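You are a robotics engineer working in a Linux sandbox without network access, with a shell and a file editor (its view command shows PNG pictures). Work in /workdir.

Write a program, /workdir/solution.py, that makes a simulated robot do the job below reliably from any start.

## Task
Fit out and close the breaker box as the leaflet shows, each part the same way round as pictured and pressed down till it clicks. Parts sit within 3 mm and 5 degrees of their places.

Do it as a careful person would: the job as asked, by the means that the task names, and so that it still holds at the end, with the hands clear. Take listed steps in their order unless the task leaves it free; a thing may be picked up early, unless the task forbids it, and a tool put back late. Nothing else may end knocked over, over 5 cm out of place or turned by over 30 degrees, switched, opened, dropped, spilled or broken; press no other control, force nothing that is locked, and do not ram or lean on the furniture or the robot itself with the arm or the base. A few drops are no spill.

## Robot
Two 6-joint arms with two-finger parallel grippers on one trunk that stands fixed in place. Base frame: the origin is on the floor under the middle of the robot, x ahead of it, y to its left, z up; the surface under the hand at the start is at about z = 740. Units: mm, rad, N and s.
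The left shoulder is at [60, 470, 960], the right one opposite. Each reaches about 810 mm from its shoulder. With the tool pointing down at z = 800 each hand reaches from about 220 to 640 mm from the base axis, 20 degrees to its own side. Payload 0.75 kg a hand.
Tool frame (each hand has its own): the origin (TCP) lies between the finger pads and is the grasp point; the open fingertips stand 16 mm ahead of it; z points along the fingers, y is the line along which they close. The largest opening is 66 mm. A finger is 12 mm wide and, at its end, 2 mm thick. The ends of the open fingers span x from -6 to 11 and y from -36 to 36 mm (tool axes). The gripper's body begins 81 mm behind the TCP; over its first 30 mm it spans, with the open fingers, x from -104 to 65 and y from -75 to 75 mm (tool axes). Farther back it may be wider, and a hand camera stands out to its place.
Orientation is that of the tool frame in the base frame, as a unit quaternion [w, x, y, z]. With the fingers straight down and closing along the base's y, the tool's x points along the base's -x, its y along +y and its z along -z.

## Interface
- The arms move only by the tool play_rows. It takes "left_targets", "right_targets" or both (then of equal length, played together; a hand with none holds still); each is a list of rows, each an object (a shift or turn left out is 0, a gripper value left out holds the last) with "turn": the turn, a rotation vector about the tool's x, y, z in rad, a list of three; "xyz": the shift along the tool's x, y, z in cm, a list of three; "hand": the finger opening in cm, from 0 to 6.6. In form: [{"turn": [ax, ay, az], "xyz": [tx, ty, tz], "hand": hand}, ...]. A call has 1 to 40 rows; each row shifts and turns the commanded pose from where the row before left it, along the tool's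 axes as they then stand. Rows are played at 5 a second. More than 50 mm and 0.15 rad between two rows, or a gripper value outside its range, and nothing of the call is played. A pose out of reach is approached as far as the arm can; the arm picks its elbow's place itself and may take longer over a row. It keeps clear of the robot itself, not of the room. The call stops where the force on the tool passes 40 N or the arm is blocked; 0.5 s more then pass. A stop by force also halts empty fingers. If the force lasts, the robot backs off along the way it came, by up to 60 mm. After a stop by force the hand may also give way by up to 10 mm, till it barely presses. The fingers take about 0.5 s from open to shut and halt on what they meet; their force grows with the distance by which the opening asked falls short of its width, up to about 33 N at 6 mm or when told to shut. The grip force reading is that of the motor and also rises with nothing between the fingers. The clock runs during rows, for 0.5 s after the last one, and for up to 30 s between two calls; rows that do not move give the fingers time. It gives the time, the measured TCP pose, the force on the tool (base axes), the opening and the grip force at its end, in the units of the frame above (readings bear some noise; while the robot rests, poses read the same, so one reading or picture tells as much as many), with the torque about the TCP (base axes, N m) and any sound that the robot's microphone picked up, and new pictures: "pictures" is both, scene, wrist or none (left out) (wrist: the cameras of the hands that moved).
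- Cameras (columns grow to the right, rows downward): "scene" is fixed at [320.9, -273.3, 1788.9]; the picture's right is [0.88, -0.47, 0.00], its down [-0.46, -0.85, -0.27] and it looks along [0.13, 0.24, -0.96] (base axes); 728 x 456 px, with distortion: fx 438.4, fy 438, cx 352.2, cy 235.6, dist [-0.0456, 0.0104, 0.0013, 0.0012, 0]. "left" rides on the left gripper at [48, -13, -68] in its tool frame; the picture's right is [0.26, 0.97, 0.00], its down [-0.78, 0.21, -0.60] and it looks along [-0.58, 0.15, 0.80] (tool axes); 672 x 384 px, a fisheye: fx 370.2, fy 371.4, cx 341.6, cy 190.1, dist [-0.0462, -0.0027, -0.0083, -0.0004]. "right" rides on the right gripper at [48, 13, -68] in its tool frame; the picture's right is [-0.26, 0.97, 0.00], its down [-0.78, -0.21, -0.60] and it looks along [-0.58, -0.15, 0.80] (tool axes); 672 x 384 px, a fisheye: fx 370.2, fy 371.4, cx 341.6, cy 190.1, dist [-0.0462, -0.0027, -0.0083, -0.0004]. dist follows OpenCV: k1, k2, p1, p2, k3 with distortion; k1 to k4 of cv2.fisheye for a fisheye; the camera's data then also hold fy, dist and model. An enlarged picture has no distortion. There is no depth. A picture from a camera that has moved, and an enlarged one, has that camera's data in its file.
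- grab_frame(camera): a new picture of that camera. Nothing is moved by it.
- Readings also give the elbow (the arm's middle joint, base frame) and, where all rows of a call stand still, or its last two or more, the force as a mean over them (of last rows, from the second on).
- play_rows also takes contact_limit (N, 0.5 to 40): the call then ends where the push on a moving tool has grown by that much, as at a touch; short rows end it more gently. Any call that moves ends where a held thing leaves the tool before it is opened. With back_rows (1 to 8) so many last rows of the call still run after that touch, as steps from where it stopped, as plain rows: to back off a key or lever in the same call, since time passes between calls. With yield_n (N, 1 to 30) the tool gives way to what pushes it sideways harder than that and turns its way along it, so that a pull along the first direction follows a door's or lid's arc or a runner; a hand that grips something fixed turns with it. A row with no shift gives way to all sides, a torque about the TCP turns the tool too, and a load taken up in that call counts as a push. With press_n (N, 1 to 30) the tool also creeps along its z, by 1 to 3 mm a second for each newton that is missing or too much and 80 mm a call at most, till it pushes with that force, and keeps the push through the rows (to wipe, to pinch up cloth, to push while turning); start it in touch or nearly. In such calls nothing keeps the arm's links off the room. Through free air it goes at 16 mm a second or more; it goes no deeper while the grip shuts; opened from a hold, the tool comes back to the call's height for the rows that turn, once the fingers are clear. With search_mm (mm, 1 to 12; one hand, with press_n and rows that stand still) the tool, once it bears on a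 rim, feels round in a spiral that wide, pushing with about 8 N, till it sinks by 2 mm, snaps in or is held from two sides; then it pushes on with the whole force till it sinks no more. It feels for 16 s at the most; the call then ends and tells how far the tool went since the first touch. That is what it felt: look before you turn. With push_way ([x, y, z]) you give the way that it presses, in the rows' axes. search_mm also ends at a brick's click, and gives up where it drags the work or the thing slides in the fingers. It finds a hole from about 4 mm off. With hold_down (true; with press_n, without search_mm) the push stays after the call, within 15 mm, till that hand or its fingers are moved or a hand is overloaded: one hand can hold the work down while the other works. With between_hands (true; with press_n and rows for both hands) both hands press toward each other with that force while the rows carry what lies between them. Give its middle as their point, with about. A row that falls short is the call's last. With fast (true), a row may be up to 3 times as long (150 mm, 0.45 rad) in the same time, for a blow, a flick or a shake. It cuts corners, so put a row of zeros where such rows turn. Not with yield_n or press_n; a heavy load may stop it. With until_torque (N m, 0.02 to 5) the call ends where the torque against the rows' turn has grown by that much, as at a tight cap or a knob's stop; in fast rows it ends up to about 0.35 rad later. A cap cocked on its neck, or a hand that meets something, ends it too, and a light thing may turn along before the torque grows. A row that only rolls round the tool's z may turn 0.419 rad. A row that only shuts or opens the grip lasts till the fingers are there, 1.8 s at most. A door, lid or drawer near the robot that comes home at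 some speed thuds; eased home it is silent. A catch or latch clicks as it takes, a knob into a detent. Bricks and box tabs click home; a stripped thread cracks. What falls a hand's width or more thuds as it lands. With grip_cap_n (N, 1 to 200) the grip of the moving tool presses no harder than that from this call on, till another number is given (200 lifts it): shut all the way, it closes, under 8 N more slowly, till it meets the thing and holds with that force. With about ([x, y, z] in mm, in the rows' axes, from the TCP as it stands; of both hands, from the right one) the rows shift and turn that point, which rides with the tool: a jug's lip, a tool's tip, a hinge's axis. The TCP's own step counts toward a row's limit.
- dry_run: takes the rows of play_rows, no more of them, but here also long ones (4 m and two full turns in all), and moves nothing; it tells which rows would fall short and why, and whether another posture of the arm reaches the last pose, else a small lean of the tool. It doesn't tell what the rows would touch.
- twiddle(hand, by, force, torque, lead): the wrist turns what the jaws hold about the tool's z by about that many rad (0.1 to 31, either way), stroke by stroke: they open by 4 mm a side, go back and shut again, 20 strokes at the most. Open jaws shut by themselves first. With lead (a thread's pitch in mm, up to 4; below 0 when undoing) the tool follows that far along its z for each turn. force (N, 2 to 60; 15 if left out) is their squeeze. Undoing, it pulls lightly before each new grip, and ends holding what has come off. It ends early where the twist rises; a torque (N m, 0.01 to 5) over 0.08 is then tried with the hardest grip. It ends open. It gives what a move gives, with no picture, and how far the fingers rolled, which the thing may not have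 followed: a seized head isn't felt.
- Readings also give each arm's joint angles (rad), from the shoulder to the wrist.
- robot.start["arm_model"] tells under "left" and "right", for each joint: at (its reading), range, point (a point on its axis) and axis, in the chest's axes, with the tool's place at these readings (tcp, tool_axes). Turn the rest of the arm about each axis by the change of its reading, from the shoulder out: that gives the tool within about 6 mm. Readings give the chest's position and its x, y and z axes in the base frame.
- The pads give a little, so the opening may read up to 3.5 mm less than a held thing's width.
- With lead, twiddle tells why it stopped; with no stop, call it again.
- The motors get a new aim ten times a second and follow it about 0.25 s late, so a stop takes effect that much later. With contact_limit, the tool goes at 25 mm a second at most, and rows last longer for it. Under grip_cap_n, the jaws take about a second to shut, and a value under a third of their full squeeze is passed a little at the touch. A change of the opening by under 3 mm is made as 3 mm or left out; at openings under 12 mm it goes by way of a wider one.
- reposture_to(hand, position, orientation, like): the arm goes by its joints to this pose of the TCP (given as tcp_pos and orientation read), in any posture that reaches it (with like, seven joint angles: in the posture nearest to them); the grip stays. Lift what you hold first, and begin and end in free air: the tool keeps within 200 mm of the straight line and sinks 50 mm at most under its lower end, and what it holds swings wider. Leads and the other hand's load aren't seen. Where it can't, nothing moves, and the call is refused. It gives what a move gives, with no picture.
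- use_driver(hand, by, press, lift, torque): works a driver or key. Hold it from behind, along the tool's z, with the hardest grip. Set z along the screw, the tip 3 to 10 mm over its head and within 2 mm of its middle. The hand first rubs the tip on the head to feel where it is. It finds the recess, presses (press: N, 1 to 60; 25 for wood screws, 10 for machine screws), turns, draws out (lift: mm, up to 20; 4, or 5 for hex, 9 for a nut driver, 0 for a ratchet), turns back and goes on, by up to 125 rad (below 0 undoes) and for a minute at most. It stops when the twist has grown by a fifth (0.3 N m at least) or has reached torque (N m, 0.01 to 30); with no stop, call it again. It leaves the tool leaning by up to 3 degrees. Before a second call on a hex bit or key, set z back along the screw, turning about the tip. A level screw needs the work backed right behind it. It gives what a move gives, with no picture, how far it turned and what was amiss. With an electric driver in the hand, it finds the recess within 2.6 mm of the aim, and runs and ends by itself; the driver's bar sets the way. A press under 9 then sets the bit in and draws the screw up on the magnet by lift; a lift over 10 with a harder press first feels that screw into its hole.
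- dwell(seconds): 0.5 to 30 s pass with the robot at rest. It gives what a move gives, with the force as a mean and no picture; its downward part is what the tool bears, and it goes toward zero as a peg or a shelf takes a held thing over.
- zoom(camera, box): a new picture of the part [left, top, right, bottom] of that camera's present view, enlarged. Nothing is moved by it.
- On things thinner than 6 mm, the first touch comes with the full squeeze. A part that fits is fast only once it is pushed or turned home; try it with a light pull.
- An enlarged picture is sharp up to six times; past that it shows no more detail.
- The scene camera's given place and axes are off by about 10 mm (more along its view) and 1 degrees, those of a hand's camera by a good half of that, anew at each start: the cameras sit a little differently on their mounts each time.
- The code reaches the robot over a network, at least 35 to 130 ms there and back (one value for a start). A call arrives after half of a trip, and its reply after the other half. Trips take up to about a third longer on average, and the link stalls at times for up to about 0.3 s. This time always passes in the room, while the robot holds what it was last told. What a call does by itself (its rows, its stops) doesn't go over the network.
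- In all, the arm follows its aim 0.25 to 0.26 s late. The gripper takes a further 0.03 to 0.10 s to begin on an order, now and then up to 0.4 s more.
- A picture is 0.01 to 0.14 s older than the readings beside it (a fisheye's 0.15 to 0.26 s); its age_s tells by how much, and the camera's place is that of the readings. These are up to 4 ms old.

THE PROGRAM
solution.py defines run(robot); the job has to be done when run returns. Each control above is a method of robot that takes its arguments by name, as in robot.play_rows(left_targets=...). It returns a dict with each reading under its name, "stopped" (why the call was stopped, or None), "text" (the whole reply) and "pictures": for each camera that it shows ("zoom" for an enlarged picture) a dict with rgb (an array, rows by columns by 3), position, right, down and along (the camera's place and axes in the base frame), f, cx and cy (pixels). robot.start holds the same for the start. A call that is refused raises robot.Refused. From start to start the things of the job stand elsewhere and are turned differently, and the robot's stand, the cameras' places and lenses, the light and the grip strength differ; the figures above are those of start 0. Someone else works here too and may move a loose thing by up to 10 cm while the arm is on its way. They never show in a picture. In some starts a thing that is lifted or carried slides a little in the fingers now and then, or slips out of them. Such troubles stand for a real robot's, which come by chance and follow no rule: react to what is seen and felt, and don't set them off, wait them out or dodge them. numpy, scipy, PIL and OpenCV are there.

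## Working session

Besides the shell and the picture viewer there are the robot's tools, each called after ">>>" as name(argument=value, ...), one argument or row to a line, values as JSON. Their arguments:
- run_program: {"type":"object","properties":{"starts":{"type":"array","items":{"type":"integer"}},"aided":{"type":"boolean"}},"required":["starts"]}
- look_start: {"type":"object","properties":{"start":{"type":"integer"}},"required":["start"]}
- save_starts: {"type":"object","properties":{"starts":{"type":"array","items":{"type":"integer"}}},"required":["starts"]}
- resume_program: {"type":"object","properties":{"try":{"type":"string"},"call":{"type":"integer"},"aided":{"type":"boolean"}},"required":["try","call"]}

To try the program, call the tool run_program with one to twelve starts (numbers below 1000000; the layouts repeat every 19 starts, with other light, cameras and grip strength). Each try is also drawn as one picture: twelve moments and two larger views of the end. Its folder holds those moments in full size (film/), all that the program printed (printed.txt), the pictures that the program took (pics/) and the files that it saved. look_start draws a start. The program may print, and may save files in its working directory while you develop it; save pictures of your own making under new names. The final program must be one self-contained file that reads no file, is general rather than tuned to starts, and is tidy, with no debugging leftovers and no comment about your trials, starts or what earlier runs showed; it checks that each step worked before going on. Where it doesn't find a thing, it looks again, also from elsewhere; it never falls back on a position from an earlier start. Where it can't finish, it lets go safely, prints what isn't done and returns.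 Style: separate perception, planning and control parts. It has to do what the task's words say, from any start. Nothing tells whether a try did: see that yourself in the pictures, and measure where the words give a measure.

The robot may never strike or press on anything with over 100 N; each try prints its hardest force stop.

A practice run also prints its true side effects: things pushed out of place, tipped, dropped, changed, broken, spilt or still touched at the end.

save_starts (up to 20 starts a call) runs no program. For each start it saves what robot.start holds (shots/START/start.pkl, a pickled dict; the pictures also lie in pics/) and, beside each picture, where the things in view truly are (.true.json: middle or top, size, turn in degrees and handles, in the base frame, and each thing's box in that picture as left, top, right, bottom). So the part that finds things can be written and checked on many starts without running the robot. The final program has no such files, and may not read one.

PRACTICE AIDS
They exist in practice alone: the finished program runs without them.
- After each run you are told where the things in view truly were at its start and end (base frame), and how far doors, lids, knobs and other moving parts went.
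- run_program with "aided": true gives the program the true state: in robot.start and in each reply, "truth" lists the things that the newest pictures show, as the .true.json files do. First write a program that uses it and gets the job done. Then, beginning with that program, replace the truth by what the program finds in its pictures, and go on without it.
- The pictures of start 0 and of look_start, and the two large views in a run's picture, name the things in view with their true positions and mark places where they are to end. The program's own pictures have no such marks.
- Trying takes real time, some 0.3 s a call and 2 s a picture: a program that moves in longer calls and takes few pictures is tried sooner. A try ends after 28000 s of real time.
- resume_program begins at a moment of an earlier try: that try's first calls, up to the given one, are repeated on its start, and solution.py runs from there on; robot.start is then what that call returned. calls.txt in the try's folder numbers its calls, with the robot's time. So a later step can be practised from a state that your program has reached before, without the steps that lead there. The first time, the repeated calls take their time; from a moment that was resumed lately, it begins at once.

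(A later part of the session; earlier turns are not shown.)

>>> run_program(
  starts=[184,185,186,187,188,189,190,191,192,193],
  aided=false,
)

```text
start 184: the program ran to its end; ended at 1502 s after 998 calls; force stops 1, the hardest at 40 N; side effects: none; picture: runs/046_start184/film.png
truly, at the start (base frame, mm): neutral bar middle [430.0, -135.0, 763.0], turned -90.0 degrees; earth bar middle [427.0, -201.0, 754.0], turned -173.0 degrees; cable entry middle [368.0, -115.0, 757.0], turned -90.0 degrees; cable entry middle [310.0, -255.0, 747.0], turned 111.0 degrees; red-lever main switch middle [663.0, 377.0, 764.0], turned 0.0 degrees; blue-lever safety switch middle [676.0, 190.0, 762.0], turned 6.0 degrees; orange-lever breaker middle [425.0, 350.0, 783.0], turned -90.0 degrees; black-lever breaker middle [425.0, 450.0, 783.0], turned -90.0 degrees; black-lever breaker middle [425.0, 300.0, 783.0], turned -90.0 degrees; green-lever breaker middle [425.0, 400.0, 783.0], turned -90.0 degrees; green-lever breaker middle [425.0, 250.0, 783.0], turned -90.0 degrees; comb busbar middle [322.0, -129.0, 747.0], turned -89.0 degrees; front cover middle [560.0, -210.0, 778.0], turned -90.0 degrees; blanking plate middle [368.0, -255.0, 754.0], turned -90.0 degrees; blanking plate middle [368.0, -305.0, 754.0], turned -90.0 degrees; breaker box board middle [490.0, 70.0, 748.0], turned -90.0 degrees
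truly, at the end (base frame, mm): neutral bar middle [603.0, 118.0, 766.0], turned -90.0 degrees; earth bar middle [603.0, 22.0, 766.0], turned 90.0 degrees; cable entry middle [469.0, 130.0, 763.0], turned -90.0 degrees; cable entry middle [468.0, 10.0, 763.0], turned 89.0 degrees; red-lever main switch middle [546.0, 151.0, 790.0], turned -90.0 degrees; blue-lever safety switch middle [545.0, 115.0, 790.0], turned -90.0 degrees; orange-lever breaker middle [545.0, 88.0, 790.0], turned -90.0 degrees; black-lever breaker middle [545.0, 52.0, 790.0], turned -91.0 degrees; black-lever breaker middle [545.0, 70.0, 790.0], turned -90.0 degrees; green-lever breaker middle [545.0, 34.0, 789.0], turned -91.0 degrees; green-lever breaker middle [545.0, 16.0, 790.0], turned -91.0 degrees; comb busbar middle [510.0, 61.0, 799.0], turned -91.0 degrees; front cover middle [545.0, 70.0, 802.0], turned -90.0 degrees; blanking plate middle [545.0, -2.0, 820.0], turned 90.0 degrees; blanking plate middle [545.0, -20.0, 820.0], turned 90.0 degrees; brown carton left bottom flap middle [383.0, -825.0, 748.0], turned to 0.0 degrees (shut 90.0, open 0.0)
truly, parts that move: brown carton left bottom flap turns from 90 (shut) to 0 (open) degrees: 0 at the start, 0 to 0 on the way, 0 at the end
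Setback: the left arm was stopped: stopped in row 6 (left hand): the held thing left the tool; the commanded pose is now the measured one
The breaker box is fitted out and closed.

start 185: the program ran to its end; ended at 1416 s after 989 calls; force stops 0; side effects: none; picture: runs/046_start185/film.png
truly, at the start (base frame, mm): neutral bar middle [380.0, -235.0, 763.0], turned -90.0 degrees; earth bar middle [328.0, -182.0, 754.0], turned -9.0 degrees; cable entry middle [282.0, -81.0, 755.0], turned -51.0 degrees; cable entry middle [318.0, -280.0, 757.0], turned -90.0 degrees; red-lever main switch middle [578.0, 316.0, 766.0], turned 21.0 degrees; blue-lever safety switch middle [588.0, 162.0, 766.0], turned 7.0 degrees; orange-lever breaker middle [375.0, 250.0, 783.0], turned -90.0 degrees; black-lever breaker middle [375.0, 350.0, 783.0], turned -90.0 degrees; black-lever breaker middle [375.0, 200.0, 783.0], turned -90.0 degrees; green-lever breaker middle [375.0, 300.0, 783.0], turned -90.0 degrees; green-lever breaker middle [375.0, 150.0, 783.0], turned -90.0 degrees; comb busbar middle [328.0, -30.0, 763.0], turned -90.0 degrees; front cover middle [510.0, -310.0, 778.0], turned -90.0 degrees; blanking plate middle [318.0, -355.0, 754.0], turned -90.0 degrees; blanking plate middle [343.0, -425.0, 754.0], turned 134.0 degrees; breaker box board middle [440.0, -30.0, 748.0], turned -90.0 degrees
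truly, at the end (base frame, mm): neutral bar middle [553.0, 18.0, 766.0], turned -89.0 degrees; earth bar middle [554.0, -78.0, 766.0], turned 91.0 degrees; cable entry middle [419.0, -90.0, 763.0], turned 91.0 degrees; cable entry middle [419.0, 30.0, 763.0], turned 91.0 degrees; red-lever main switch middle [495.0, 51.0, 790.0], turned -89.0 degrees; blue-lever safety switch middle [495.0, 15.0, 790.0], turned -90.0 degrees; orange-lever breaker middle [495.0, -12.0, 790.0], turned -89.0 degrees; black-lever breaker middle [496.0, -48.0, 790.0], turned -90.0 degrees; black-lever breaker middle [496.0, -30.0, 790.0], turned -89.0 degrees; green-lever breaker middle [496.0, -84.0, 790.0], turned -90.0 degrees; green-lever breaker middle [496.0, -66.0, 790.0], turned -90.0 degrees; comb busbar middle [460.0, -39.0, 799.0], turned -90.0 degrees; front cover middle [496.0, -30.0, 802.0], turned -90.0 degrees; blanking plate middle [496.0, -120.0, 820.0], turned 90.0 degrees; blanking plate middle [496.0, -102.0, 820.0], turned 90.0 degrees; red tape gun middle [454.0, -731.0, 769.0], turned 10.0 degrees
Setback: the left arm was stopped: stopped in row 17 (left hand): the held thing left the tool; the commanded pose is now the measured one
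The breaker box is fitted out and closed.

start 186: the program ran to its end; ended at 1532 s after 909 calls; force stops 1, the hardest at 40 N; side effects: none; picture: runs/046_start186/film.png
truly, at the start (base frame, mm): neutral bar middle [430.0, -185.0, 763.0], turned -90.0 degrees; earth bar middle [394.0, -244.0, 754.0], turned 7.0 degrees; cable entry middle [368.0, -165.0, 757.0], turned -90.0 degrees; cable entry middle [319.0, -247.0, 752.0], turned 39.0 degrees; red-lever main switch middle [658.0, 354.0, 764.0], turned 0.0 degrees; blue-lever safety switch middle [565.0, 235.0, 783.0], turned -90.0 degrees; orange-lever breaker middle [425.0, 300.0, 783.0], turned -90.0 degrees; black-lever breaker middle [425.0, 400.0, 783.0], turned -90.0 degrees; black-lever breaker middle [425.0, 250.0, 783.0], turned -90.0 degrees; green-lever breaker middle [425.0, 350.0, 783.0], turned -90.0 degrees; green-lever breaker middle [425.0, 200.0, 783.0], turned -90.0 degrees; comb busbar middle [378.0, 20.0, 763.0], turned -90.0 degrees; front cover middle [560.0, -260.0, 778.0], turned -90.0 degrees; blanking plate middle [368.0, -305.0, 754.0], turned -90.0 degrees; blanking plate middle [319.0, -402.0, 746.0], turned 8.0 degrees; breaker box board middle [490.0, 20.0, 748.0], turned -90.0 degrees
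truly, at the end (base frame, mm): neutral bar middle [604.0, 67.0, 766.0], turned -90.0 degrees; earth bar middle [604.0, -29.0, 766.0], turned 90.0 degrees; cable entry middle [469.0, 79.0, 763.0], turned -90.0 degrees; cable entry middle [470.0, -41.0, 763.0], turned -90.0 degrees; red-lever main switch middle [546.0, 100.0, 790.0], turned -89.0 degrees; blue-lever safety switch middle [546.0, 64.0, 790.0], turned -90.0 degrees; orange-lever breaker middle [546.0, 37.0, 790.0], turned -90.0 degrees; black-lever breaker middle [546.0, 1.0, 790.0], turned -90.0 degrees; black-lever breaker middle [546.0, 19.0, 790.0], turned -90.0 degrees; green-lever breaker middle [546.0, -35.0, 790.0], turned -90.0 degrees; green-lever breaker middle [546.0, -17.0, 790.0], turned -90.0 degrees; comb busbar middle [511.0, 10.0, 799.0], turned -90.0 degrees; front cover middle [546.0, 19.0, 802.0], turned -90.0 degrees; blanking plate middle [546.0, -71.0, 820.0], turned 90.0 degrees; blanking plate middle [546.0, -53.0, 820.0], turned -90.0 degrees; brown carton left bottom flap middle [383.0, -875.0, 748.0], turned to 0.0 degrees (shut 90.0, open 0.0)
truly, parts that move: brown carton left bottom flap turns from 90 (shut) to 0 (open) degrees: 0 at the start, 0 to 0 on the way, 0 at the end
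The breaker box is fitted out and closed.

start 187: the program ran to its end; ended at 2283 s after 1568 calls; force stops 2, the hardest at 40 N; side effects: none; picture: runs/046_start187/film.png
truly, at the start (base frame, mm): neutral bar middle [530.0, -135.0, 763.0], turned -90.0 degrees; earth bar middle [530.0, -230.0, 763.0], turned -90.0 degrees; cable entry middle [438.0, -98.0, 755.0], turned -36.0 degrees; cable entry middle [468.0, -180.0, 757.0], turned -90.0 degrees; red-lever main switch middle [738.0, 381.0, 766.0], turned -4.0 degrees; blue-lever safety switch middle [738.0, 293.0, 766.0], turned 12.0 degrees; orange-lever breaker middle [525.0, 350.0, 783.0], turned -90.0 degrees; black-lever breaker middle [525.0, 450.0, 783.0], turned -90.0 degrees; black-lever breaker middle [525.0, 300.0, 783.0], turned -90.0 degrees; green-lever breaker middle [525.0, 400.0, 783.0], turned -90.0 degrees; green-lever breaker middle [525.0, 250.0, 783.0], turned -90.0 degrees; comb busbar middle [478.0, 70.0, 763.0], turned -90.0 degrees; front cover middle [660.0, -210.0, 778.0], turned -90.0 degrees; blanking plate middle [468.0, -255.0, 754.0], turned -90.0 degrees; blanking plate middle [488.0, -343.0, 753.0], turned -65.0 degrees; laundry tub middle [600.0, 655.0, 775.0], turned 180.0 degrees
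truly, at the end (base frame, mm): cable entry middle [571.0, 10.0, 763.0], turned -90.0 degrees; cable entry middle [570.0, 130.0, 763.0], turned -90.0 degrees; red-lever main switch middle [647.0, 151.0, 789.0], turned -90.0 degrees; blue-lever safety switch middle [647.0, 115.0, 789.0], turned -89.0 degrees; orange-lever breaker middle [647.0, 88.0, 790.0], turned -89.0 degrees; black-lever breaker middle [647.0, 52.0, 790.0], turned -89.0 degrees; black-lever breaker middle [647.0, 70.0, 790.0], turned -89.0 degrees; green-lever breaker middle [647.0, 16.0, 789.0], turned -88.0 degrees; green-lever breaker middle [647.0, 34.0, 789.0], turned -89.0 degrees; comb busbar middle [612.0, 61.0, 799.0], turned -90.0 degrees; front cover middle [647.0, 70.0, 802.0], turned -90.0 degrees; blanking plate middle [648.0, -20.0, 820.0], turned -90.0 degrees; blanking plate middle [647.0, -2.0, 820.0], turned 90.0 degrees; brown carton left bottom flap middle [483.0, -825.0, 748.0], turned to 0.0 degrees (shut 90.0, open 0.0); brown carton front bottom flap middle [479.0, -860.0, 742.0], turned to 0.0 degrees (shut 90.0, open 0.0)
truly, parts that move: brown carton left bottom flap turns from 90 (shut) to 0 (open) degrees: 0 at the start, 0 to 0 on the way, 0 at the end; brown carton front bottom flap turns from 90 (shut) to 0 (open) degrees: 0 at the start, 0 to 0 on the way, 0 at the end
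Setback: the left arm was stopped: stopped in row 13 (left hand): the held thing left the tool; the commanded pose is now the measured one
Setback: the left arm was stopped: stopped in row 5 (left hand): the held thing left the tool; the commanded pose is now the measured one
Setback: the blanking plate does not go home
Setback: the blanking plate does not go home
Setback: the base does not go where it should
The breaker box is fitted out and closed.

start 188: the program ran to its end; ended at 1461 s after 1000 calls; force stops 1, the hardest at 40 N; side effects: none; picture: runs/046_start188/film.png
truly, at the start (base frame, mm): neutral bar middle [369.0, -163.0, 750.0], turned -83.0 degrees; earth bar middle [480.0, -230.0, 763.0], turned -90.0 degrees; cable entry middle [365.0, -98.0, 751.0], turned -163.0 degrees; cable entry middle [418.0, -180.0, 757.0], turned -90.0 degrees; red-lever main switch middle [669.0, 374.0, 766.0], turned 50.0 degrees; blue-lever safety switch middle [722.0, 274.0, 763.0], turned 0.0 degrees; orange-lever breaker middle [475.0, 350.0, 783.0], turned -90.0 degrees; black-lever breaker middle [475.0, 450.0, 783.0], turned -90.0 degrees; black-lever breaker middle [475.0, 300.0, 783.0], turned -90.0 degrees; green-lever breaker middle [475.0, 400.0, 783.0], turned -90.0 degrees; green-lever breaker middle [475.0, 250.0, 783.0], turned -90.0 degrees; comb busbar middle [428.0, 70.0, 763.0], turned -90.0 degrees; front cover middle [610.0, -210.0, 778.0], turned -90.0 degrees; blanking plate middle [418.0, -255.0, 754.0], turned -90.0 degrees; blanking plate middle [424.0, -349.0, 750.0], turned 85.0 degrees; breaker box board middle [540.0, 70.0, 748.0], turned -90.0 degrees
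truly, at the end (base frame, mm): neutral bar middle [654.0, 118.0, 766.0], turned -90.0 degrees; earth bar middle [654.0, 22.0, 766.0], turned 91.0 degrees; cable entry middle [520.0, 10.0, 763.0], turned 89.0 degrees; cable entry middle [520.0, 130.0, 763.0], turned -90.0 degrees; red-lever main switch middle [596.0, 151.0, 790.0], turned -90.0 degrees; blue-lever safety switch middle [596.0, 115.0, 790.0], turned -90.0 degrees; orange-lever breaker middle [596.0, 88.0, 789.0], turned -90.0 degrees; black-lever breaker middle [596.0, 70.0, 790.0], turned -90.0 degrees; black-lever breaker middle [596.0, 52.0, 790.0], turned -90.0 degrees; green-lever breaker middle [596.0, 16.0, 790.0], turned -90.0 degrees; green-lever breaker middle [596.0, 34.0, 790.0], turned -90.0 degrees; comb busbar middle [561.0, 61.0, 799.0], turned -90.0 degrees; front cover middle [596.0, 70.0, 802.0], turned -90.0 degrees; blanking plate middle [596.0, -2.0, 820.0], turned 90.0 degrees; blanking plate middle [596.0, -20.0, 820.0], turned -90.0 degrees; brown carton left bottom flap middle [433.0, -825.0, 748.0], turned to 0.0 degrees (shut 90.0, open 0.0)
truly, parts that move: brown carton left bottom flap turns from 90 (shut) to 0 (open) degrees: 0 at the start, 0 to 0 on the way, 0 at the end
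The breaker box is fitted out and closed.

start 189: the program ran to its end; ended at 1824 s after 1191 calls; force stops 1, the hardest at 40 N; side effects: none; picture: runs/046_start189/film.png
truly, at the start (base frame, mm): neutral bar middle [430.0, -185.0, 763.0], turned -90.0 degrees; earth bar middle [430.0, -280.0, 763.0], turned -90.0 degrees; cable entry middle [379.0, -141.0, 755.0], turned 128.0 degrees; cable entry middle [316.0, -141.0, 752.0], turned -36.0 degrees; red-lever main switch middle [588.0, 307.0, 766.0], turned -94.0 degrees; blue-lever safety switch middle [565.0, 235.0, 783.0], turned -90.0 degrees; orange-lever breaker middle [425.0, 300.0, 783.0], turned -90.0 degrees; black-lever breaker middle [425.0, 400.0, 783.0], turned -90.0 degrees; black-lever breaker middle [425.0, 250.0, 783.0], turned -90.0 degrees; green-lever breaker middle [425.0, 350.0, 783.0], turned -90.0 degrees; green-lever breaker middle [425.0, 200.0, 783.0], turned -90.0 degrees; comb busbar middle [378.0, 20.0, 763.0], turned -90.0 degrees; front cover middle [560.0, -260.0, 778.0], turned -90.0 degrees; blanking plate middle [368.0, -305.0, 754.0], turned -90.0 degrees; blanking plate middle [396.0, -392.0, 754.0], turned 20.0 degrees; breaker box board middle [490.0, 20.0, 748.0], turned -90.0 degrees
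truly, at the end (base frame, mm): neutral bar middle [604.0, 67.0, 766.0], turned -89.0 degrees; earth bar middle [604.0, -29.0, 766.0], turned -90.0 degrees; cable entry middle [470.0, -41.0, 763.0], turned -89.0 degrees; cable entry middle [470.0, 79.0, 763.0], turned 90.0 degrees; red-lever main switch middle [546.0, 100.0, 790.0], turned -90.0 degrees; blue-lever safety switch middle [546.0, 64.0, 790.0], turned -90.0 degrees; orange-lever breaker middle [546.0, 37.0, 790.0], turned -90.0 degrees; black-lever breaker middle [546.0, 1.0, 790.0], turned -90.0 degrees; black-lever breaker middle [546.0, 19.0, 790.0], turned -90.0 degrees; green-lever breaker middle [546.0, -17.0, 790.0], turned -90.0 degrees; green-lever breaker middle [546.0, -35.0, 790.0], turned -90.0 degrees; comb busbar middle [511.0, 10.0, 799.0], turned -90.0 degrees; front cover middle [546.0, 19.0, 802.0], turned -90.0 degrees; blanking plate middle [546.0, -53.0, 820.0], turned 90.0 degrees; blanking plate middle [546.0, -71.0, 820.0], turned -91.0 degrees; brown carton left bottom flap middle [383.0, -875.0, 748.0], turned to 0.0 degrees (shut 90.0, open 0.0)
truly, parts that move: brown carton left bottom flap turns from 90 (shut) to 0 (open) degrees: 0 at the start, 0 to 0 on the way, 0 at the end
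The breaker box is fitted out and closed.

start 190: the program ran to its end; ended at 1736 s after 1154 calls; force stops 0; side effects: none; picture: runs/046_start190/film.png
truly, at the start (base frame, mm): neutral bar middle [430.0, -235.0, 763.0], turned -90.0 degrees; earth bar middle [430.0, -330.0, 763.0], turned -90.0 degrees; cable entry middle [353.0, -189.0, 755.0], turned -87.0 degrees; cable entry middle [368.0, -280.0, 757.0], turned -90.0 degrees; red-lever main switch middle [662.0, 293.0, 764.0], turned 0.0 degrees; blue-lever safety switch middle [642.0, 190.0, 766.0], turned 5.0 degrees; orange-lever breaker middle [425.0, 250.0, 783.0], turned -90.0 degrees; black-lever breaker middle [425.0, 350.0, 783.0], turned -90.0 degrees; black-lever breaker middle [425.0, 200.0, 783.0], turned -90.0 degrees; green-lever breaker middle [425.0, 300.0, 783.0], turned -90.0 degrees; green-lever breaker middle [425.0, 150.0, 783.0], turned -90.0 degrees; comb busbar middle [389.0, -89.0, 755.0], turned 6.0 degrees; front cover middle [560.0, -310.0, 778.0], turned -90.0 degrees; blanking plate middle [434.0, -187.0, 754.0], turned 91.0 degrees; blanking plate middle [368.0, -405.0, 754.0], turned -90.0 degrees; breaker box board middle [490.0, -30.0, 748.0], turned -90.0 degrees
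truly, at the end (base frame, mm): neutral bar middle [603.0, 18.0, 766.0], turned -90.0 degrees; earth bar middle [604.0, -78.0, 766.0], turned 90.0 degrees; cable entry middle [469.0, -90.0, 763.0], turned 90.0 degrees; cable entry middle [469.0, 30.0, 763.0], turned -90.0 degrees; red-lever main switch middle [545.0, 51.0, 790.0], turned -90.0 degrees; blue-lever safety switch middle [545.0, 15.0, 790.0], turned -90.0 degrees; orange-lever breaker middle [545.0, -12.0, 790.0], turned -90.0 degrees; black-lever breaker middle [545.0, -48.0, 790.0], turned -90.0 degrees; black-lever breaker middle [545.0, -30.0, 789.0], turned -90.0 degrees; green-lever breaker middle [546.0, -84.0, 790.0], turned -90.0 degrees; green-lever breaker middle [546.0, -66.0, 790.0], turned -90.0 degrees; comb busbar middle [510.0, -39.0, 799.0], turned -90.0 degrees; front cover middle [545.0, -30.0, 802.0], turned -90.0 degrees; blanking plate middle [546.0, -120.0, 820.0], turned 90.0 degrees; blanking plate middle [546.0, -102.0, 820.0], turned 90.0 degrees; brown carton left bottom flap middle [383.0, -925.0, 748.0], turned to 0.0 degrees (shut 90.0, open 0.0)
truly, parts that move: brown carton left bottom flap turns from 90 (shut) to 0 (open) degrees: 0 at the start, 0 to 0 on the way, 0 at the end
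The breaker box is fitted out and closed.

start 191: the program ran to its end; ended at 3299 s after 2550 calls; force stops 3, the hardest at 48 N; side effects: none; picture: runs/046_start191/film.png
truly, at the start (base frame, mm): neutral bar middle [480.0, -185.0, 763.0], turned -90.0 degrees; earth bar middle [480.0, -280.0, 763.0], turned -90.0 degrees; cable entry middle [418.0, -165.0, 757.0], turned -90.0 degrees; cable entry middle [375.0, -41.0, 753.0], turned -163.0 degrees; red-lever main switch middle [615.0, 365.0, 783.0], turned -90.0 degrees; blue-lever safety switch middle [667.0, 286.0, 766.0], turned 29.0 degrees; orange-lever breaker middle [475.0, 300.0, 783.0], turned -90.0 degrees; black-lever breaker middle [475.0, 400.0, 783.0], turned -90.0 degrees; black-lever breaker middle [475.0, 250.0, 783.0], turned -90.0 degrees; green-lever breaker middle [475.0, 350.0, 783.0], turned -90.0 degrees; green-lever breaker middle [475.0, 200.0, 783.0], turned -90.0 degrees; comb busbar middle [428.0, 20.0, 763.0], turned -90.0 degrees; front cover middle [610.0, -260.0, 778.0], turned -90.0 degrees; blanking plate middle [367.0, -291.0, 746.0], turned 173.0 degrees; blanking plate middle [401.0, -365.0, 754.0], turned 41.0 degrees; breaker box board middle [540.0, 20.0, 748.0], turned -90.0 degrees
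truly, at the end (base frame, mm): neutral bar middle [654.0, 68.0, 766.0], turned -91.0 degrees; earth bar middle [654.0, -28.0, 766.0], turned -90.0 degrees; cable entry middle [520.0, 81.0, 764.0], turned -90.0 degrees; cable entry middle [519.0, -40.0, 764.0], turned 90.0 degrees; red-lever main switch middle [597.0, 101.0, 790.0], turned -90.0 degrees; blue-lever safety switch middle [597.0, 66.0, 790.0], turned -90.0 degrees; orange-lever breaker middle [596.0, 39.0, 790.0], turned -91.0 degrees; black-lever breaker middle [596.0, 2.0, 790.0], turned -89.0 degrees; black-lever breaker middle [597.0, 21.0, 790.0], turned -91.0 degrees; green-lever breaker middle [596.0, -16.0, 789.0], turned -90.0 degrees; green-lever breaker middle [596.0, -34.0, 790.0], turned -90.0 degrees; comb busbar middle [538.0, 8.0, 757.0], turned -87.0 degrees; front cover middle [612.0, -260.0, 778.0], turned -90.0 degrees; blanking plate middle [367.0, -291.0, 746.0], turned 173.0 degrees; blanking plate middle [403.0, -365.0, 754.0], turned 41.0 degrees; brown carton left bottom flap middle [433.0, -875.0, 748.0], turned to 0.0 degrees (shut 90.0, open 0.0)
truly, parts that move: brown carton left bottom flap turns from 90 (shut) to 0 (open) degrees: 0 at the start, 0 to 0 on the way, 0 at the end
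Setback: the cable entry is not where it was
Setback: the busbar does not go home
Setback: the busbar does not go home
Setback: the busbar does not go home
Setback: the busbar does not click
Setback: the fingers did not take hold as planned
Setback: the busbar had to be pushed free
Setback: no busbar is to be seen
Setback: the busbar had to be pushed free
Setback: there is no getting at the busbar
Setback: no busbar is to be seen
Giving up: too many setbacks.
Setback: the fingers did not take hold as planned
Setback: the base does not go where it should
Setback: the busbar had to be pushed free
Setback: the busbar had to be pushed free
Setback: the base does not go where it should
Setback: the base does not go where it should
Setback: the base does not go where it should
Setback: the base does not go where it should
Setback: the base does not go where it should
Not done: fitting the busbar, fitting the cover, fitting the blanking plate, fitting the blanking plate

start 192: the program ran to its end; ended at 1518 s after 1052 calls; force stops 0; side effects: none; picture: runs/046_start192/film.png
truly, at the start (base frame, mm): neutral bar middle [331.0, -188.0, 754.0], turned -26.0 degrees; earth bar middle [380.0, -330.0, 763.0], turned -90.0 degrees; cable entry middle [343.0, -301.0, 755.0], turned 138.0 degrees; cable entry middle [286.0, -302.0, 755.0], turned 13.0 degrees; red-lever main switch middle [515.0, 315.0, 783.0], turned -90.0 degrees; blue-lever safety switch middle [612.0, 195.0, 764.0], turned 0.0 degrees; orange-lever breaker middle [375.0, 250.0, 783.0], turned -90.0 degrees; black-lever breaker middle [375.0, 350.0, 783.0], turned -90.0 degrees; black-lever breaker middle [375.0, 200.0, 783.0], turned -90.0 degrees; green-lever breaker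 middle [375.0, 300.0, 783.0], turned -90.0 degrees; green-lever breaker middle [375.0, 150.0, 783.0], turned -90.0 degrees; comb busbar middle [329.0, -30.0, 763.0], turned -90.0 degrees; front cover middle [510.0, -310.0, 778.0], turned -90.0 degrees; blanking plate middle [318.0, -355.0, 754.0], turned -90.0 degrees; blanking plate middle [349.0, -422.0, 754.0], turned -172.0 degrees; breaker box board middle [440.0, -30.0, 748.0], turned -90.0 degrees
truly, at the end (base frame, mm): neutral bar middle [553.0, 18.0, 766.0], turned 90.0 degrees; earth bar middle [554.0, -78.0, 766.0], turned 90.0 degrees; cable entry middle [419.0, -91.0, 763.0], turned 90.0 degrees; cable entry middle [419.0, 29.0, 763.0], turned -90.0 degrees; red-lever main switch middle [495.0, 50.0, 790.0], turned -90.0 degrees; blue-lever safety switch middle [495.0, 14.0, 790.0], turned -90.0 degrees; orange-lever breaker middle [495.0, -13.0, 790.0], turned -90.0 degrees; black-lever breaker middle [496.0, -49.0, 790.0], turned -90.0 degrees; black-lever breaker middle [495.0, -31.0, 790.0], turned -90.0 degrees; green-lever breaker middle [496.0, -85.0, 790.0], turned -90.0 degrees; green-lever breaker middle [496.0, -67.0, 789.0], turned -91.0 degrees; comb busbar middle [460.0, -40.0, 799.0], turned -90.0 degrees; front cover middle [495.0, -31.0, 802.0], turned -90.0 degrees; blanking plate middle [496.0, -121.0, 820.0], turned 90.0 degrees; blanking plate middle [496.0, -103.0, 820.0], turned 90.0 degrees; blue work t-shirt middle [472.0, 563.0, 788.0], its own corners (two of the hem, then the upper outer ends) [[464.0, 658.0, 747.0], [491.0, 553.0, 746.0], [343.0, 643.0, 756.0], [532.0, 633.0, 745.0]], the middle of its top edge [440.0, 452.0, 748.0], 12% lying open
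The breaker box is fitted out and closed.

start 193: the program ran to its end; ended at 1945 s after 1349 calls; force stops 0; side effects: none; picture: runs/046_start193/film.png
truly, at the start (base frame, mm): neutral bar middle [321.0, -77.0, 750.0], turned -88.0 degrees; earth bar middle [430.0, -330.0, 763.0], turned -90.0 degrees; cable entry middle [368.0, -215.0, 757.0], turned -90.0 degrees; cable entry middle [424.0, -183.0, 755.0], turned 176.0 degrees; red-lever main switch middle [660.0, 320.0, 764.0], turned 0.0 degrees; blue-lever safety switch middle [667.0, 135.0, 763.0], turned 0.0 degrees; orange-lever breaker middle [425.0, 250.0, 783.0], turned -90.0 degrees; black-lever breaker middle [425.0, 350.0, 783.0], turned -90.0 degrees; black-lever breaker middle [425.0, 200.0, 783.0], turned -90.0 degrees; green-lever breaker middle [425.0, 300.0, 783.0], turned -90.0 degrees; green-lever breaker middle [425.0, 150.0, 783.0], turned -90.0 degrees; comb busbar middle [378.0, -30.0, 763.0], turned -90.0 degrees; front cover middle [560.0, -310.0, 778.0], turned -90.0 degrees; blanking plate middle [368.0, -355.0, 754.0], turned -90.0 degrees; blanking plate middle [428.0, -417.0, 754.0], turned -123.0 degrees; breaker box board middle [490.0, -30.0, 748.0], turned -90.0 degrees
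truly, at the end (base frame, mm): neutral bar middle [604.0, 19.0, 766.0], turned 91.0 degrees; earth bar middle [604.0, -77.0, 766.0], turned 90.0 degrees; cable entry middle [469.0, -89.0, 763.0], turned 90.0 degrees; cable entry middle [469.0, 31.0, 763.0], turned -90.0 degrees; red-lever main switch middle [546.0, 52.0, 790.0], turned -89.0 degrees; blue-lever safety switch middle [546.0, 16.0, 789.0], turned -89.0 degrees; orange-lever breaker middle [546.0, -11.0, 790.0], turned -90.0 degrees; black-lever breaker middle [546.0, -29.0, 790.0], turned -90.0 degrees; black-lever breaker middle [546.0, -47.0, 790.0], turned -90.0 degrees; green-lever breaker middle [546.0, -83.0, 790.0], turned -90.0 degrees; green-lever breaker middle [546.0, -65.0, 790.0], turned -91.0 degrees; comb busbar middle [510.0, -38.0, 799.0], turned -90.0 degrees; front cover middle [546.0, -29.0, 802.0], turned -90.0 degrees; blanking plate middle [546.0, -119.0, 820.0], turned 90.0 degrees; blanking plate middle [546.0, -101.0, 820.0], turned 90.0 degrees; brown carton left bottom flap middle [383.0, -925.0, 748.0], turned to 0.0 degrees (shut 90.0, open 0.0)
truly, parts that move: brown carton left bottom flap turns from 90 (shut) to 0 (open) degrees: 0 at the start, 0 to 0 on the way, 0 at the end
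Setback: the cable entry does not go home
Setback: the left arm was stopped: stopped in row 5 (left hand): the held thing left the tool; the commanded pose is now the measured one
The breaker box is fitted out and closed.
```

```bash
cd /workdir && cmp solution.py bak/final045.py && echo same && ls runs | tail -15 && ls runs/046_start191 | head -30 && cat runs/046_start191/printed.txt | head -60
```

```text
same
045_start1139
045_start159
045_start181
045_start182
045_start183
046_start184
046_start185
046_start186
046_start187
046_start188
046_start189
046_start190
046_start191
046_start192
046_start193
calls.txt
film
film.png
pics
printed.txt
solution.py
Setback: the cable entry is not where it was
Setback: the busbar does not go home
Setback: the busbar does not go home
Setback: the busbar does not go home
Setback: the busbar does not click
Setback: the fingers did not take hold as planned
Setback: the busbar had to be pushed free
Setback: no busbar is to be seen
Setback: the busbar had to be pushed free
Setback: there is no getting at the busbar
Setback: no busbar is to be seen
Giving up: too many setbacks.
Setback: the fingers did not take hold as planned
Setback: the base does not go where it should
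Setback: the busbar had to be pushed free
Setback: the busbar had to be pushed free
Setback: the base does not go where it should
Setback: the base does not go where it should
Setback: the base does not go where it should
Setback: the base does not go where it should
Setback: the base does not go where it should
Not done: fitting the busbar, fitting the cover, fitting the blanking plate, fitting the blanking plate
```

```bash
cd /workdir && cat src/i_skills.py
```

```text
# ======================================================================================
# Control: handling things
# ======================================================================================

class Hands:
    """The skills of the two arms, of which one works at a time while the other rests."""

    def __init__(self, scene):
        self.scene, self.arms = scene, scene.arms

    def look(self, arm, base_doubt=1):
        arm.send([arm.aim])
        view = glance(self.scene, arm, base_doubt)
        if arm.load:
            if arm.opening < 3:
                raise Setback(f'the {arm.load.shape.name} slipped out')
            refit_held(self.scene, arm.load, view)
            if arm.load.shape is BUSBAR:
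                check_way_round(self.scene, arm.load, view)
            trace('  carrying', arm.load, view)
        return view

    def travel(self, arm, goal, opening=None, lowest=30):
        up, down = Room(self.scene.relief()).route(arm, goal, arm.opening if opening is None else opening, lowest)
        if opening is not None and len(up) > 1:
            arm.swing(up[1:])
        arm.swing((up[1:] if opening is None else []) + down[:1] + down, opening)
        with contextlib.suppress(arm.robot.Refused):
            arm.sync()
        trace('travel', arm.name, arm.miss(goal, TIP), 'reach', arm.model.solve(goal)[1])

    def rest(self, working=None):
        for arm in self.arms:
            if arm is not working and not arm.at_rest:
                self.travel(arm, arm.model.forward(arm.home), lowest=150)

    def hover(self, arm, tool, opening=None, least=0):
        """Brings the hand to a safe height over a pose, and returns that height."""
        self.rest(arm)
        height = max(least, Room(self.scene.relief()).headroom(tool, arm.opening if opening is None else opening, arm.load))
        goal = within_reach(arm, shifted(tool, height * Z), LONGEST_REACH + 4)
        shift, turn = apart(arm.tool, goal)
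        if shift < 20 and turn < 12 * DEG:
            arm.glide(goal, opening=opening)
        else:
            self.travel(arm, goal, opening, 150 if arm.at_rest else 30)
        return height

    def look_round(self, arm, sights):
        """Views from the hand's camera; a sight is the fingertips' place, bearing, lean and roll, as for the left arm."""
        self.rest(arm)
        for point, bearing, lean, roll in sights:
            tool = leaning_tool(np.multiply(point, (1, arm.side, 1)), bearing * arm.side, lean, roll * arm.side)
            arm.swing([arm.joints_for(within_reach(arm, tool, 570))])
            yield self.look(arm)

    def calibrate(self, arm):
        """Shows the board to the hand's camera from several sides."""
        sights = [((-20, 60, 190), -30, 0, 0), ((0, 20, 130), -45, 25, 60), ((0, 60, 120), -45, 20, -70),
                  ((-40, 250, 150), 0, 0, 0), ((-40, 120, 170), -20, 15, 30), ((0, 150, 150), -30, 25, -30)]
        if not any(len(arm.model.sightings) >= 4 for _ in self.look_round(arm, 2 * sights)):
            raise Setback(f"the {arm.name} hand's camera does not find the board")

    def search_for(self, shape):
        """Looks over the table with the hands' cameras for a part that the scene camera does not show."""
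        sights = [((x, y, 210), 0, 0, 0) for x, y in ((80, 340), (80, 170), (60, 20), (-130, 60), (-130, 300))]
        self.scene.discover_best(view for arm in self.arms for view in self.look_round(arm, sights))
        if self.scene.missing(shape):  # It is nowhere else, so the places in doubt get another chance.
            self.scene.phantoms = []

    def close_on(self, arm, tool, width):
        """Goes down to a grasp from above it and shuts the fingers."""
        arm.settle(shifted(tool, arm.miss(tool, TIP)[2] * Z), TIP, (1.5, 1.5, 5), 5)
        arm.glide(shifted(tool, 7 * Z), 5)
        arm.lower(tool, TIP, 0)
        if arm.miss(tool, TIP)[2] < 5:
            arm.settle(tool, TIP, (1.3, 1.3, 1.5), 5)
        trace('at grasp', arm.miss(tool, TIP), arm.force)
        if np.linalg.norm(arm.miss(tool, TIP)) > 4.5:
            raise Setback('the fingers were held up')
        opening, reached = arm.opening, arm.tool
        arm.grip(0)
        trace('gripped', width, arm.opening, arm.miss(tool, TIP))
        if not -3.5 < arm.opening - width < 2:
            failure = Empty if arm.opening < 1 else Setback
            arm.grip(opening)
            raise failure('the fingers did not take hold as planned')
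        return reached

    def approach(self, part, transfer):
        """Goes to a lying part and looks at it from there.  Returns the hold to take it with."""
        scene, hold = self.scene, transfer.take(part.world)
        for _ in range(4):
            if np.isinf(hold.cost):
                break
            arm, tool = hold.arm, part.world @ hold.grasp
            self.hover(arm, tool, transfer.room.opening(tool, hold.width), 30)
            view = self.look(arm)
            hands = [frame for a in self.arms for frame in a.fingers + a.links]
            if not (part.close_up and scene.relocate(part, [view, View(part.close_up, scene.camera, hands)])
                    or scene.relocate(part, [view])):
                trace('  absent', part, view)
                scene.dismiss(part)
                raise Setback(f'the {part.shape.name} is not where it was')
            part.local = part.shape.nearest(part.local, tool @ inv(hold.grasp))
            if part.shape is BUSBAR:
                check_way_round(scene, part, view)
            hold = transfer.take(part.world, hold)
            trace('  lying', part, view, hold.arm.name, hold.width, hold.cost)
            shift, turn = apart(tool, part.world @ hold.grasp)
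            if hold.arm is arm and shift < 15 and turn < 25 * DEG and np.isfinite(hold.cost):
                return hold
        part.missed.append(hold.grasp)
        raise Setback(f'there is no hold on the {part.shape.name}')

    def pick(self, part, transfer):
        """Lifts a part.  Returns the hold as it has turned out."""
        arm, grasp, width, cost = self.approach(part, transfer)
        tool = part.world @ grasp
        opening = transfer.room.opening(tool, width)
        if abs(opening - arm.opening) > 3 or apart(arm.tool, tool)[1] > 4 * DEG:
            self.hover(arm, tool, opening)
        part.missed.append(grasp)
        try:
            reached = self.close_on(arm, tool, width)
        except Empty:
            self.scene.dismiss(part)
            raise
        slack = difference(tool @ pose(TIP), reached @ pose(TIP)) * (1, 0, 1, 0, 1, 0)
        part.parent, part.local = arm.hand, pose(TIP) @ inv(nudged(grasp @ pose(TIP), slack))
        arm.load, part.close_up, part.gripped, part.missed = part, None, part.local, []
        self.lift(arm, part)
        before = part.local  # DEV
        self.look(arm)
        trace('  shift in hand', difference(inv(before) @ pose(TIP), inv(part.local) @ pose(TIP)) / np.r_[1, 1, 1, DEG, DEG, DEG])
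        shift, turn = apart(grasp @ pose(TIP), inv(part.local) @ pose(TIP))
        return Hold(arm, grasp if shift < 3 and turn < 5 * DEG else inv(part.local), width, cost)

    def lift(self, arm, part):
        """Raises what the fingers have taken; a part that proves fast in the base is left there."""
        start = arm.tool
        seats = [pose(place) for shape, place in LEAFLET if shape is part.shape
                 and np.linalg.norm(apply(self.scene.base.local, place + shape.middle) - part.middle) < 6]
        for height in (15, 30) if seats else (30,):
            arm.glide(shifted(start, height * Z), 6)
            trace('  lifted', height, arm.miss(start, TIP))
            if seats and arm.miss(start, TIP)[2] < height - (5 if part.shape.radius < 40 else 9):
                arm.glide(start, 4)
                part.parent, part.local, part.fast = self.scene.base, seats[0], True
                self.let_go(arm, part)
                raise Setback(f'the {part.shape.name} is fast in its seat')

    def let_go(self, arm, part):
        """Opens the fingers round a part and lifts them clear."""
        arm.grip(Room(self.scene.relief(part)).opening(arm.tool, arm.opening + 1))
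        if part.parent is arm.hand:
            part.attach(None)
        arm.load = None
        try:
            self.withdraw(arm)
        except Stopped:  # The robot may take the parting for a slip.
            self.withdraw(arm)

    def withdraw(self, arm):
        height = Room(self.scene.relief()).headroom(arm.tool, arm.opening, arm.load)
        arm.glide(within_reach(arm, shifted(arm.tool, height * Z), LONGEST_REACH + 4), 8)

    def give_up(self, arm):
        """Lowers any load onto what is beneath it, lets go and takes the hand clear."""
        if arm.load:
            drop = Room(self.scene.relief()).gap_below(arm.tool, arm.opening, arm.load)
            with contextlib.suppress(Stopped):
                arm.glide(shifted(arm.tool, -max(drop, 0) * Z), 4)
            arm.load.attach(None)
        arm.load = None
        arm.grip(arm.opening + 12)
        self.withdraw(arm)

    def put_away(self, arm):
        """Puts down what a hand still holds, opens it and takes it clear."""
        part = arm.load
        if part and arm.opening < 3:
            self.scene.parts.remove(part)
            part = arm.load = None
        arm.relax()
        if not part:
            arm.grip(max(arm.opening + 4, 14))
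        self.withdraw(arm)
        if part:
            self.look(arm)
            hold = Hold(arm, inv(part.local), arm.opening + 1, 0)
            self.set_down(arm, Room(self.scene.relief()).nearest_place(part, hold))

    def line_up(self, arm, place, offset, within):
        """Holds the load at an offset from a place (a frame), as seen by the hand's camera."""
        for _ in range(3):
            goal = shifted(place.world, offset) @ inv(arm.load.local)
            arm.settle(goal, arm.load.local[:3, 3], np.maximum(within, (2, 2, 3)), 4)
            self.look(arm)
            before, goal = goal, shifted(place.world, offset) @ inv(arm.load.local)
            shift, turn = apart(before, goal)
            if shift < 3 or turn > 60 * DEG:
                break
        if turn > 60 * DEG or not np.isfinite(posture_costs(arm, place.world @ inv(arm.load.local), 0.3)):
            raise Setback(f'the {arm.load.shape.name} has turned in the fingers')
        arm.settle(goal, arm.load.local[:3, 3], within, 8)
        trace('lined up', arm.miss(goal, arm.load.local[:3, 3]))

    def set_down(self, arm, place):
        part = arm.load
        height = self.hover(arm, place @ inv(part.local))
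        self.line_up(arm, Frame(place), height * Z, (0.6, 0.6, 3) if part.shape is BUSBAR else (2, 2, 4))
        goal, point = place @ inv(part.local), apply(part.local, part.shape.middle)
        if part.shape is BUSBAR:
            arm.work_in(goal, point)
        else:
            arm.lower(goal, point, 1.5)
        arm.relax()
        self.let_go(arm, part)
        part.local = shifted(place, (part.middle - apply(place, part.shape.middle)) * (1, 1, 0))

    def seems_seated(self, arm, seat):
        self.look(arm)
        middle = pose(arm.load.shape.middle)
        error = difference(seat.world @ middle, arm.load.world @ middle)
        trace('  seated?', error / np.r_[1, 1, 1, DEG, DEG, DEG])
        return (abs(error) < (1.3, 1.8, 3, 6 * DEG, 4 * DEG, 4 * DEG)).all()

    def insert(self, arm, seat):
        """Presses the load into its seat (a frame in the base) and lets go.  Returns False, still holding it, if it cannot."""
        part, shape, clicks, pops = arm.load, arm.load.shape, arm.clicks, len(arm.pops)
        lead = np.array(LEAD_INS.get(shape, MODULE_LEAD_IN))
        aside = lead * (1, 1, 0)
        height = self.hover(arm, shifted(seat.world, aside) @ inv(part.local))
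        if height > lead[2] + 10 and aside.any() or height > lead[2] + 20:
            self.line_up(arm, seat, aside + height * Z, (1.5, 1.5, 5))
        biases = PLATE_BIASES if shape is PLATE else ROW_BIASES if aside.any() else BIASES
        # Nothing guides the first plate down: it is lowered a little off its neighbour and then slid up to it.
        gap = -2 * Y * (shape is PLATE and all(p.shape is not PLATE for p in self.scene.fitted()))
        for bias in np.roll(biases, -part.tries, 0):
            part.tries += 1
            arm.glide(shifted(seat.world, lead + 3 * Z) @ inv(part.local), 8)
            self.line_up(arm, seat, lead[2] * Z + 0.25 * aside + bias + gap / 2, (0.8, 0.8, 2.5))
            goal, point = shifted(seat.world, bias) @ inv(part.local), part.local[:3, 3]
            if went_in := arm.work_in(shifted(goal, gap), point):
                if gap.any() and arm.clicks == clicks:
                    arm.slide(goal, point)
                arm.press(goal, point, FIRST_PUSHES.get(shape, 30) + 4 * min(part.refusals, 2), clicks)
            refused = arm.clicks == clicks and len(arm.pops) == pops
            part.refusals += went_in and refused
            stubborn = part.refusals > 2 and shape is not PLATE
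            if not refused or went_in and (shape is COVER or stubborn and self.seems_seated(arm, seat)):
                part.parent, part.local = seat.parent, seat.local
                self.let_go(arm, part)
                return True
            arm.relax()
            arm.glide(shifted(arm.tool, (lead[2] + 3 - arm.miss(goal, point)[2]) * Z), 5)
            self.scene.find_base()
            self.look(arm, 2)
            if went_in and shape is ENTRY or shape is PLATE:  # A plate may have rolled in the fingers unseen.
                break
        return False

    def press_home(self, part, spot):
        """Presses on a spot of a seated part with the fingertips, where they can get at it."""
        arm, tool, _, cost = plan_touch(self.scene, apply(part.world, spot))
        if np.isfinite(cost):
            height, clicks = self.hover(arm, tool, 0), arm.clicks
            self.look(arm)
            arm.settle(shifted(tool, height * Z), TIP, (1, 1, 4), 6)
            arm.lower(tool, TIP, 7)
            arm.press(tool, TIP, 33, clicks)
            self.withdraw(arm)

    def nudge(self, transfer):
        """Pushes a part a little way with the fingertips, to where it is easier to take."""
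        arm, tool, stroke = plan_nudge(self.scene, transfer)
        height = self.hover(arm, tool, 0)
        self.look(arm)
        arm.settle(shifted(tool, height * Z), TIP, (2, 2, 5), 4)
        arm.glide(shifted(tool, 7 * Z), 5)
        arm.lower(tool, TIP, 0)
        arm.glide(shifted(tool, stroke), 3)
        arm.glide(shifted(tool, stroke - 8 * unit(stroke)), 4)
        self.withdraw(arm)

    def drag_base(self, station):
        """Takes the base by its front and slides it to a station; the front is raised over the nest's rim."""
        scene, base = self.scene, self.scene.base
        handle = next((p for p in scene.parts if p.shape is COVER and p.parent is base), base)
        arm, grasp, width, cost = plan_base_hold(scene, handle, station)
        if np.isinf(cost):
            raise Setback('there is no hold on the base')
        self.hover(arm, handle.world @ grasp, width + 14, 40)
        self.look(arm)
        self.close_on(arm, handle.world @ grasp, width)
        grasp = inv(base.local) @ handle.world @ grasp
        grasp = shifted(grasp, arm.miss(base.local @ grasp, TIP) * (0, 1, 1))
        outward = base.local[0, 3] - station[0, 3]
        goal = shifted(station, -X if 1.5 < outward < 10 else 1.5 * X)
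        way = [tipped(base.local, 7), tipped(goal, 7)] if outward > 10 else [tipped(goal, 5 if outward < -10 else 2)]
        try:
            arm.haul(np.array(way + [goal]) @ grasp)
        finally:
            base.local = shifted(station, arm.miss(station @ grasp, TIP) * X)
        arm.relax()
        arm.grip(width + 12)
        arm.glide(within_reach(arm, shifted(arm.tool, 60 * Z)), 8)
        view = self.look(arm, 3)
        trace('  dragged', base, view)
```

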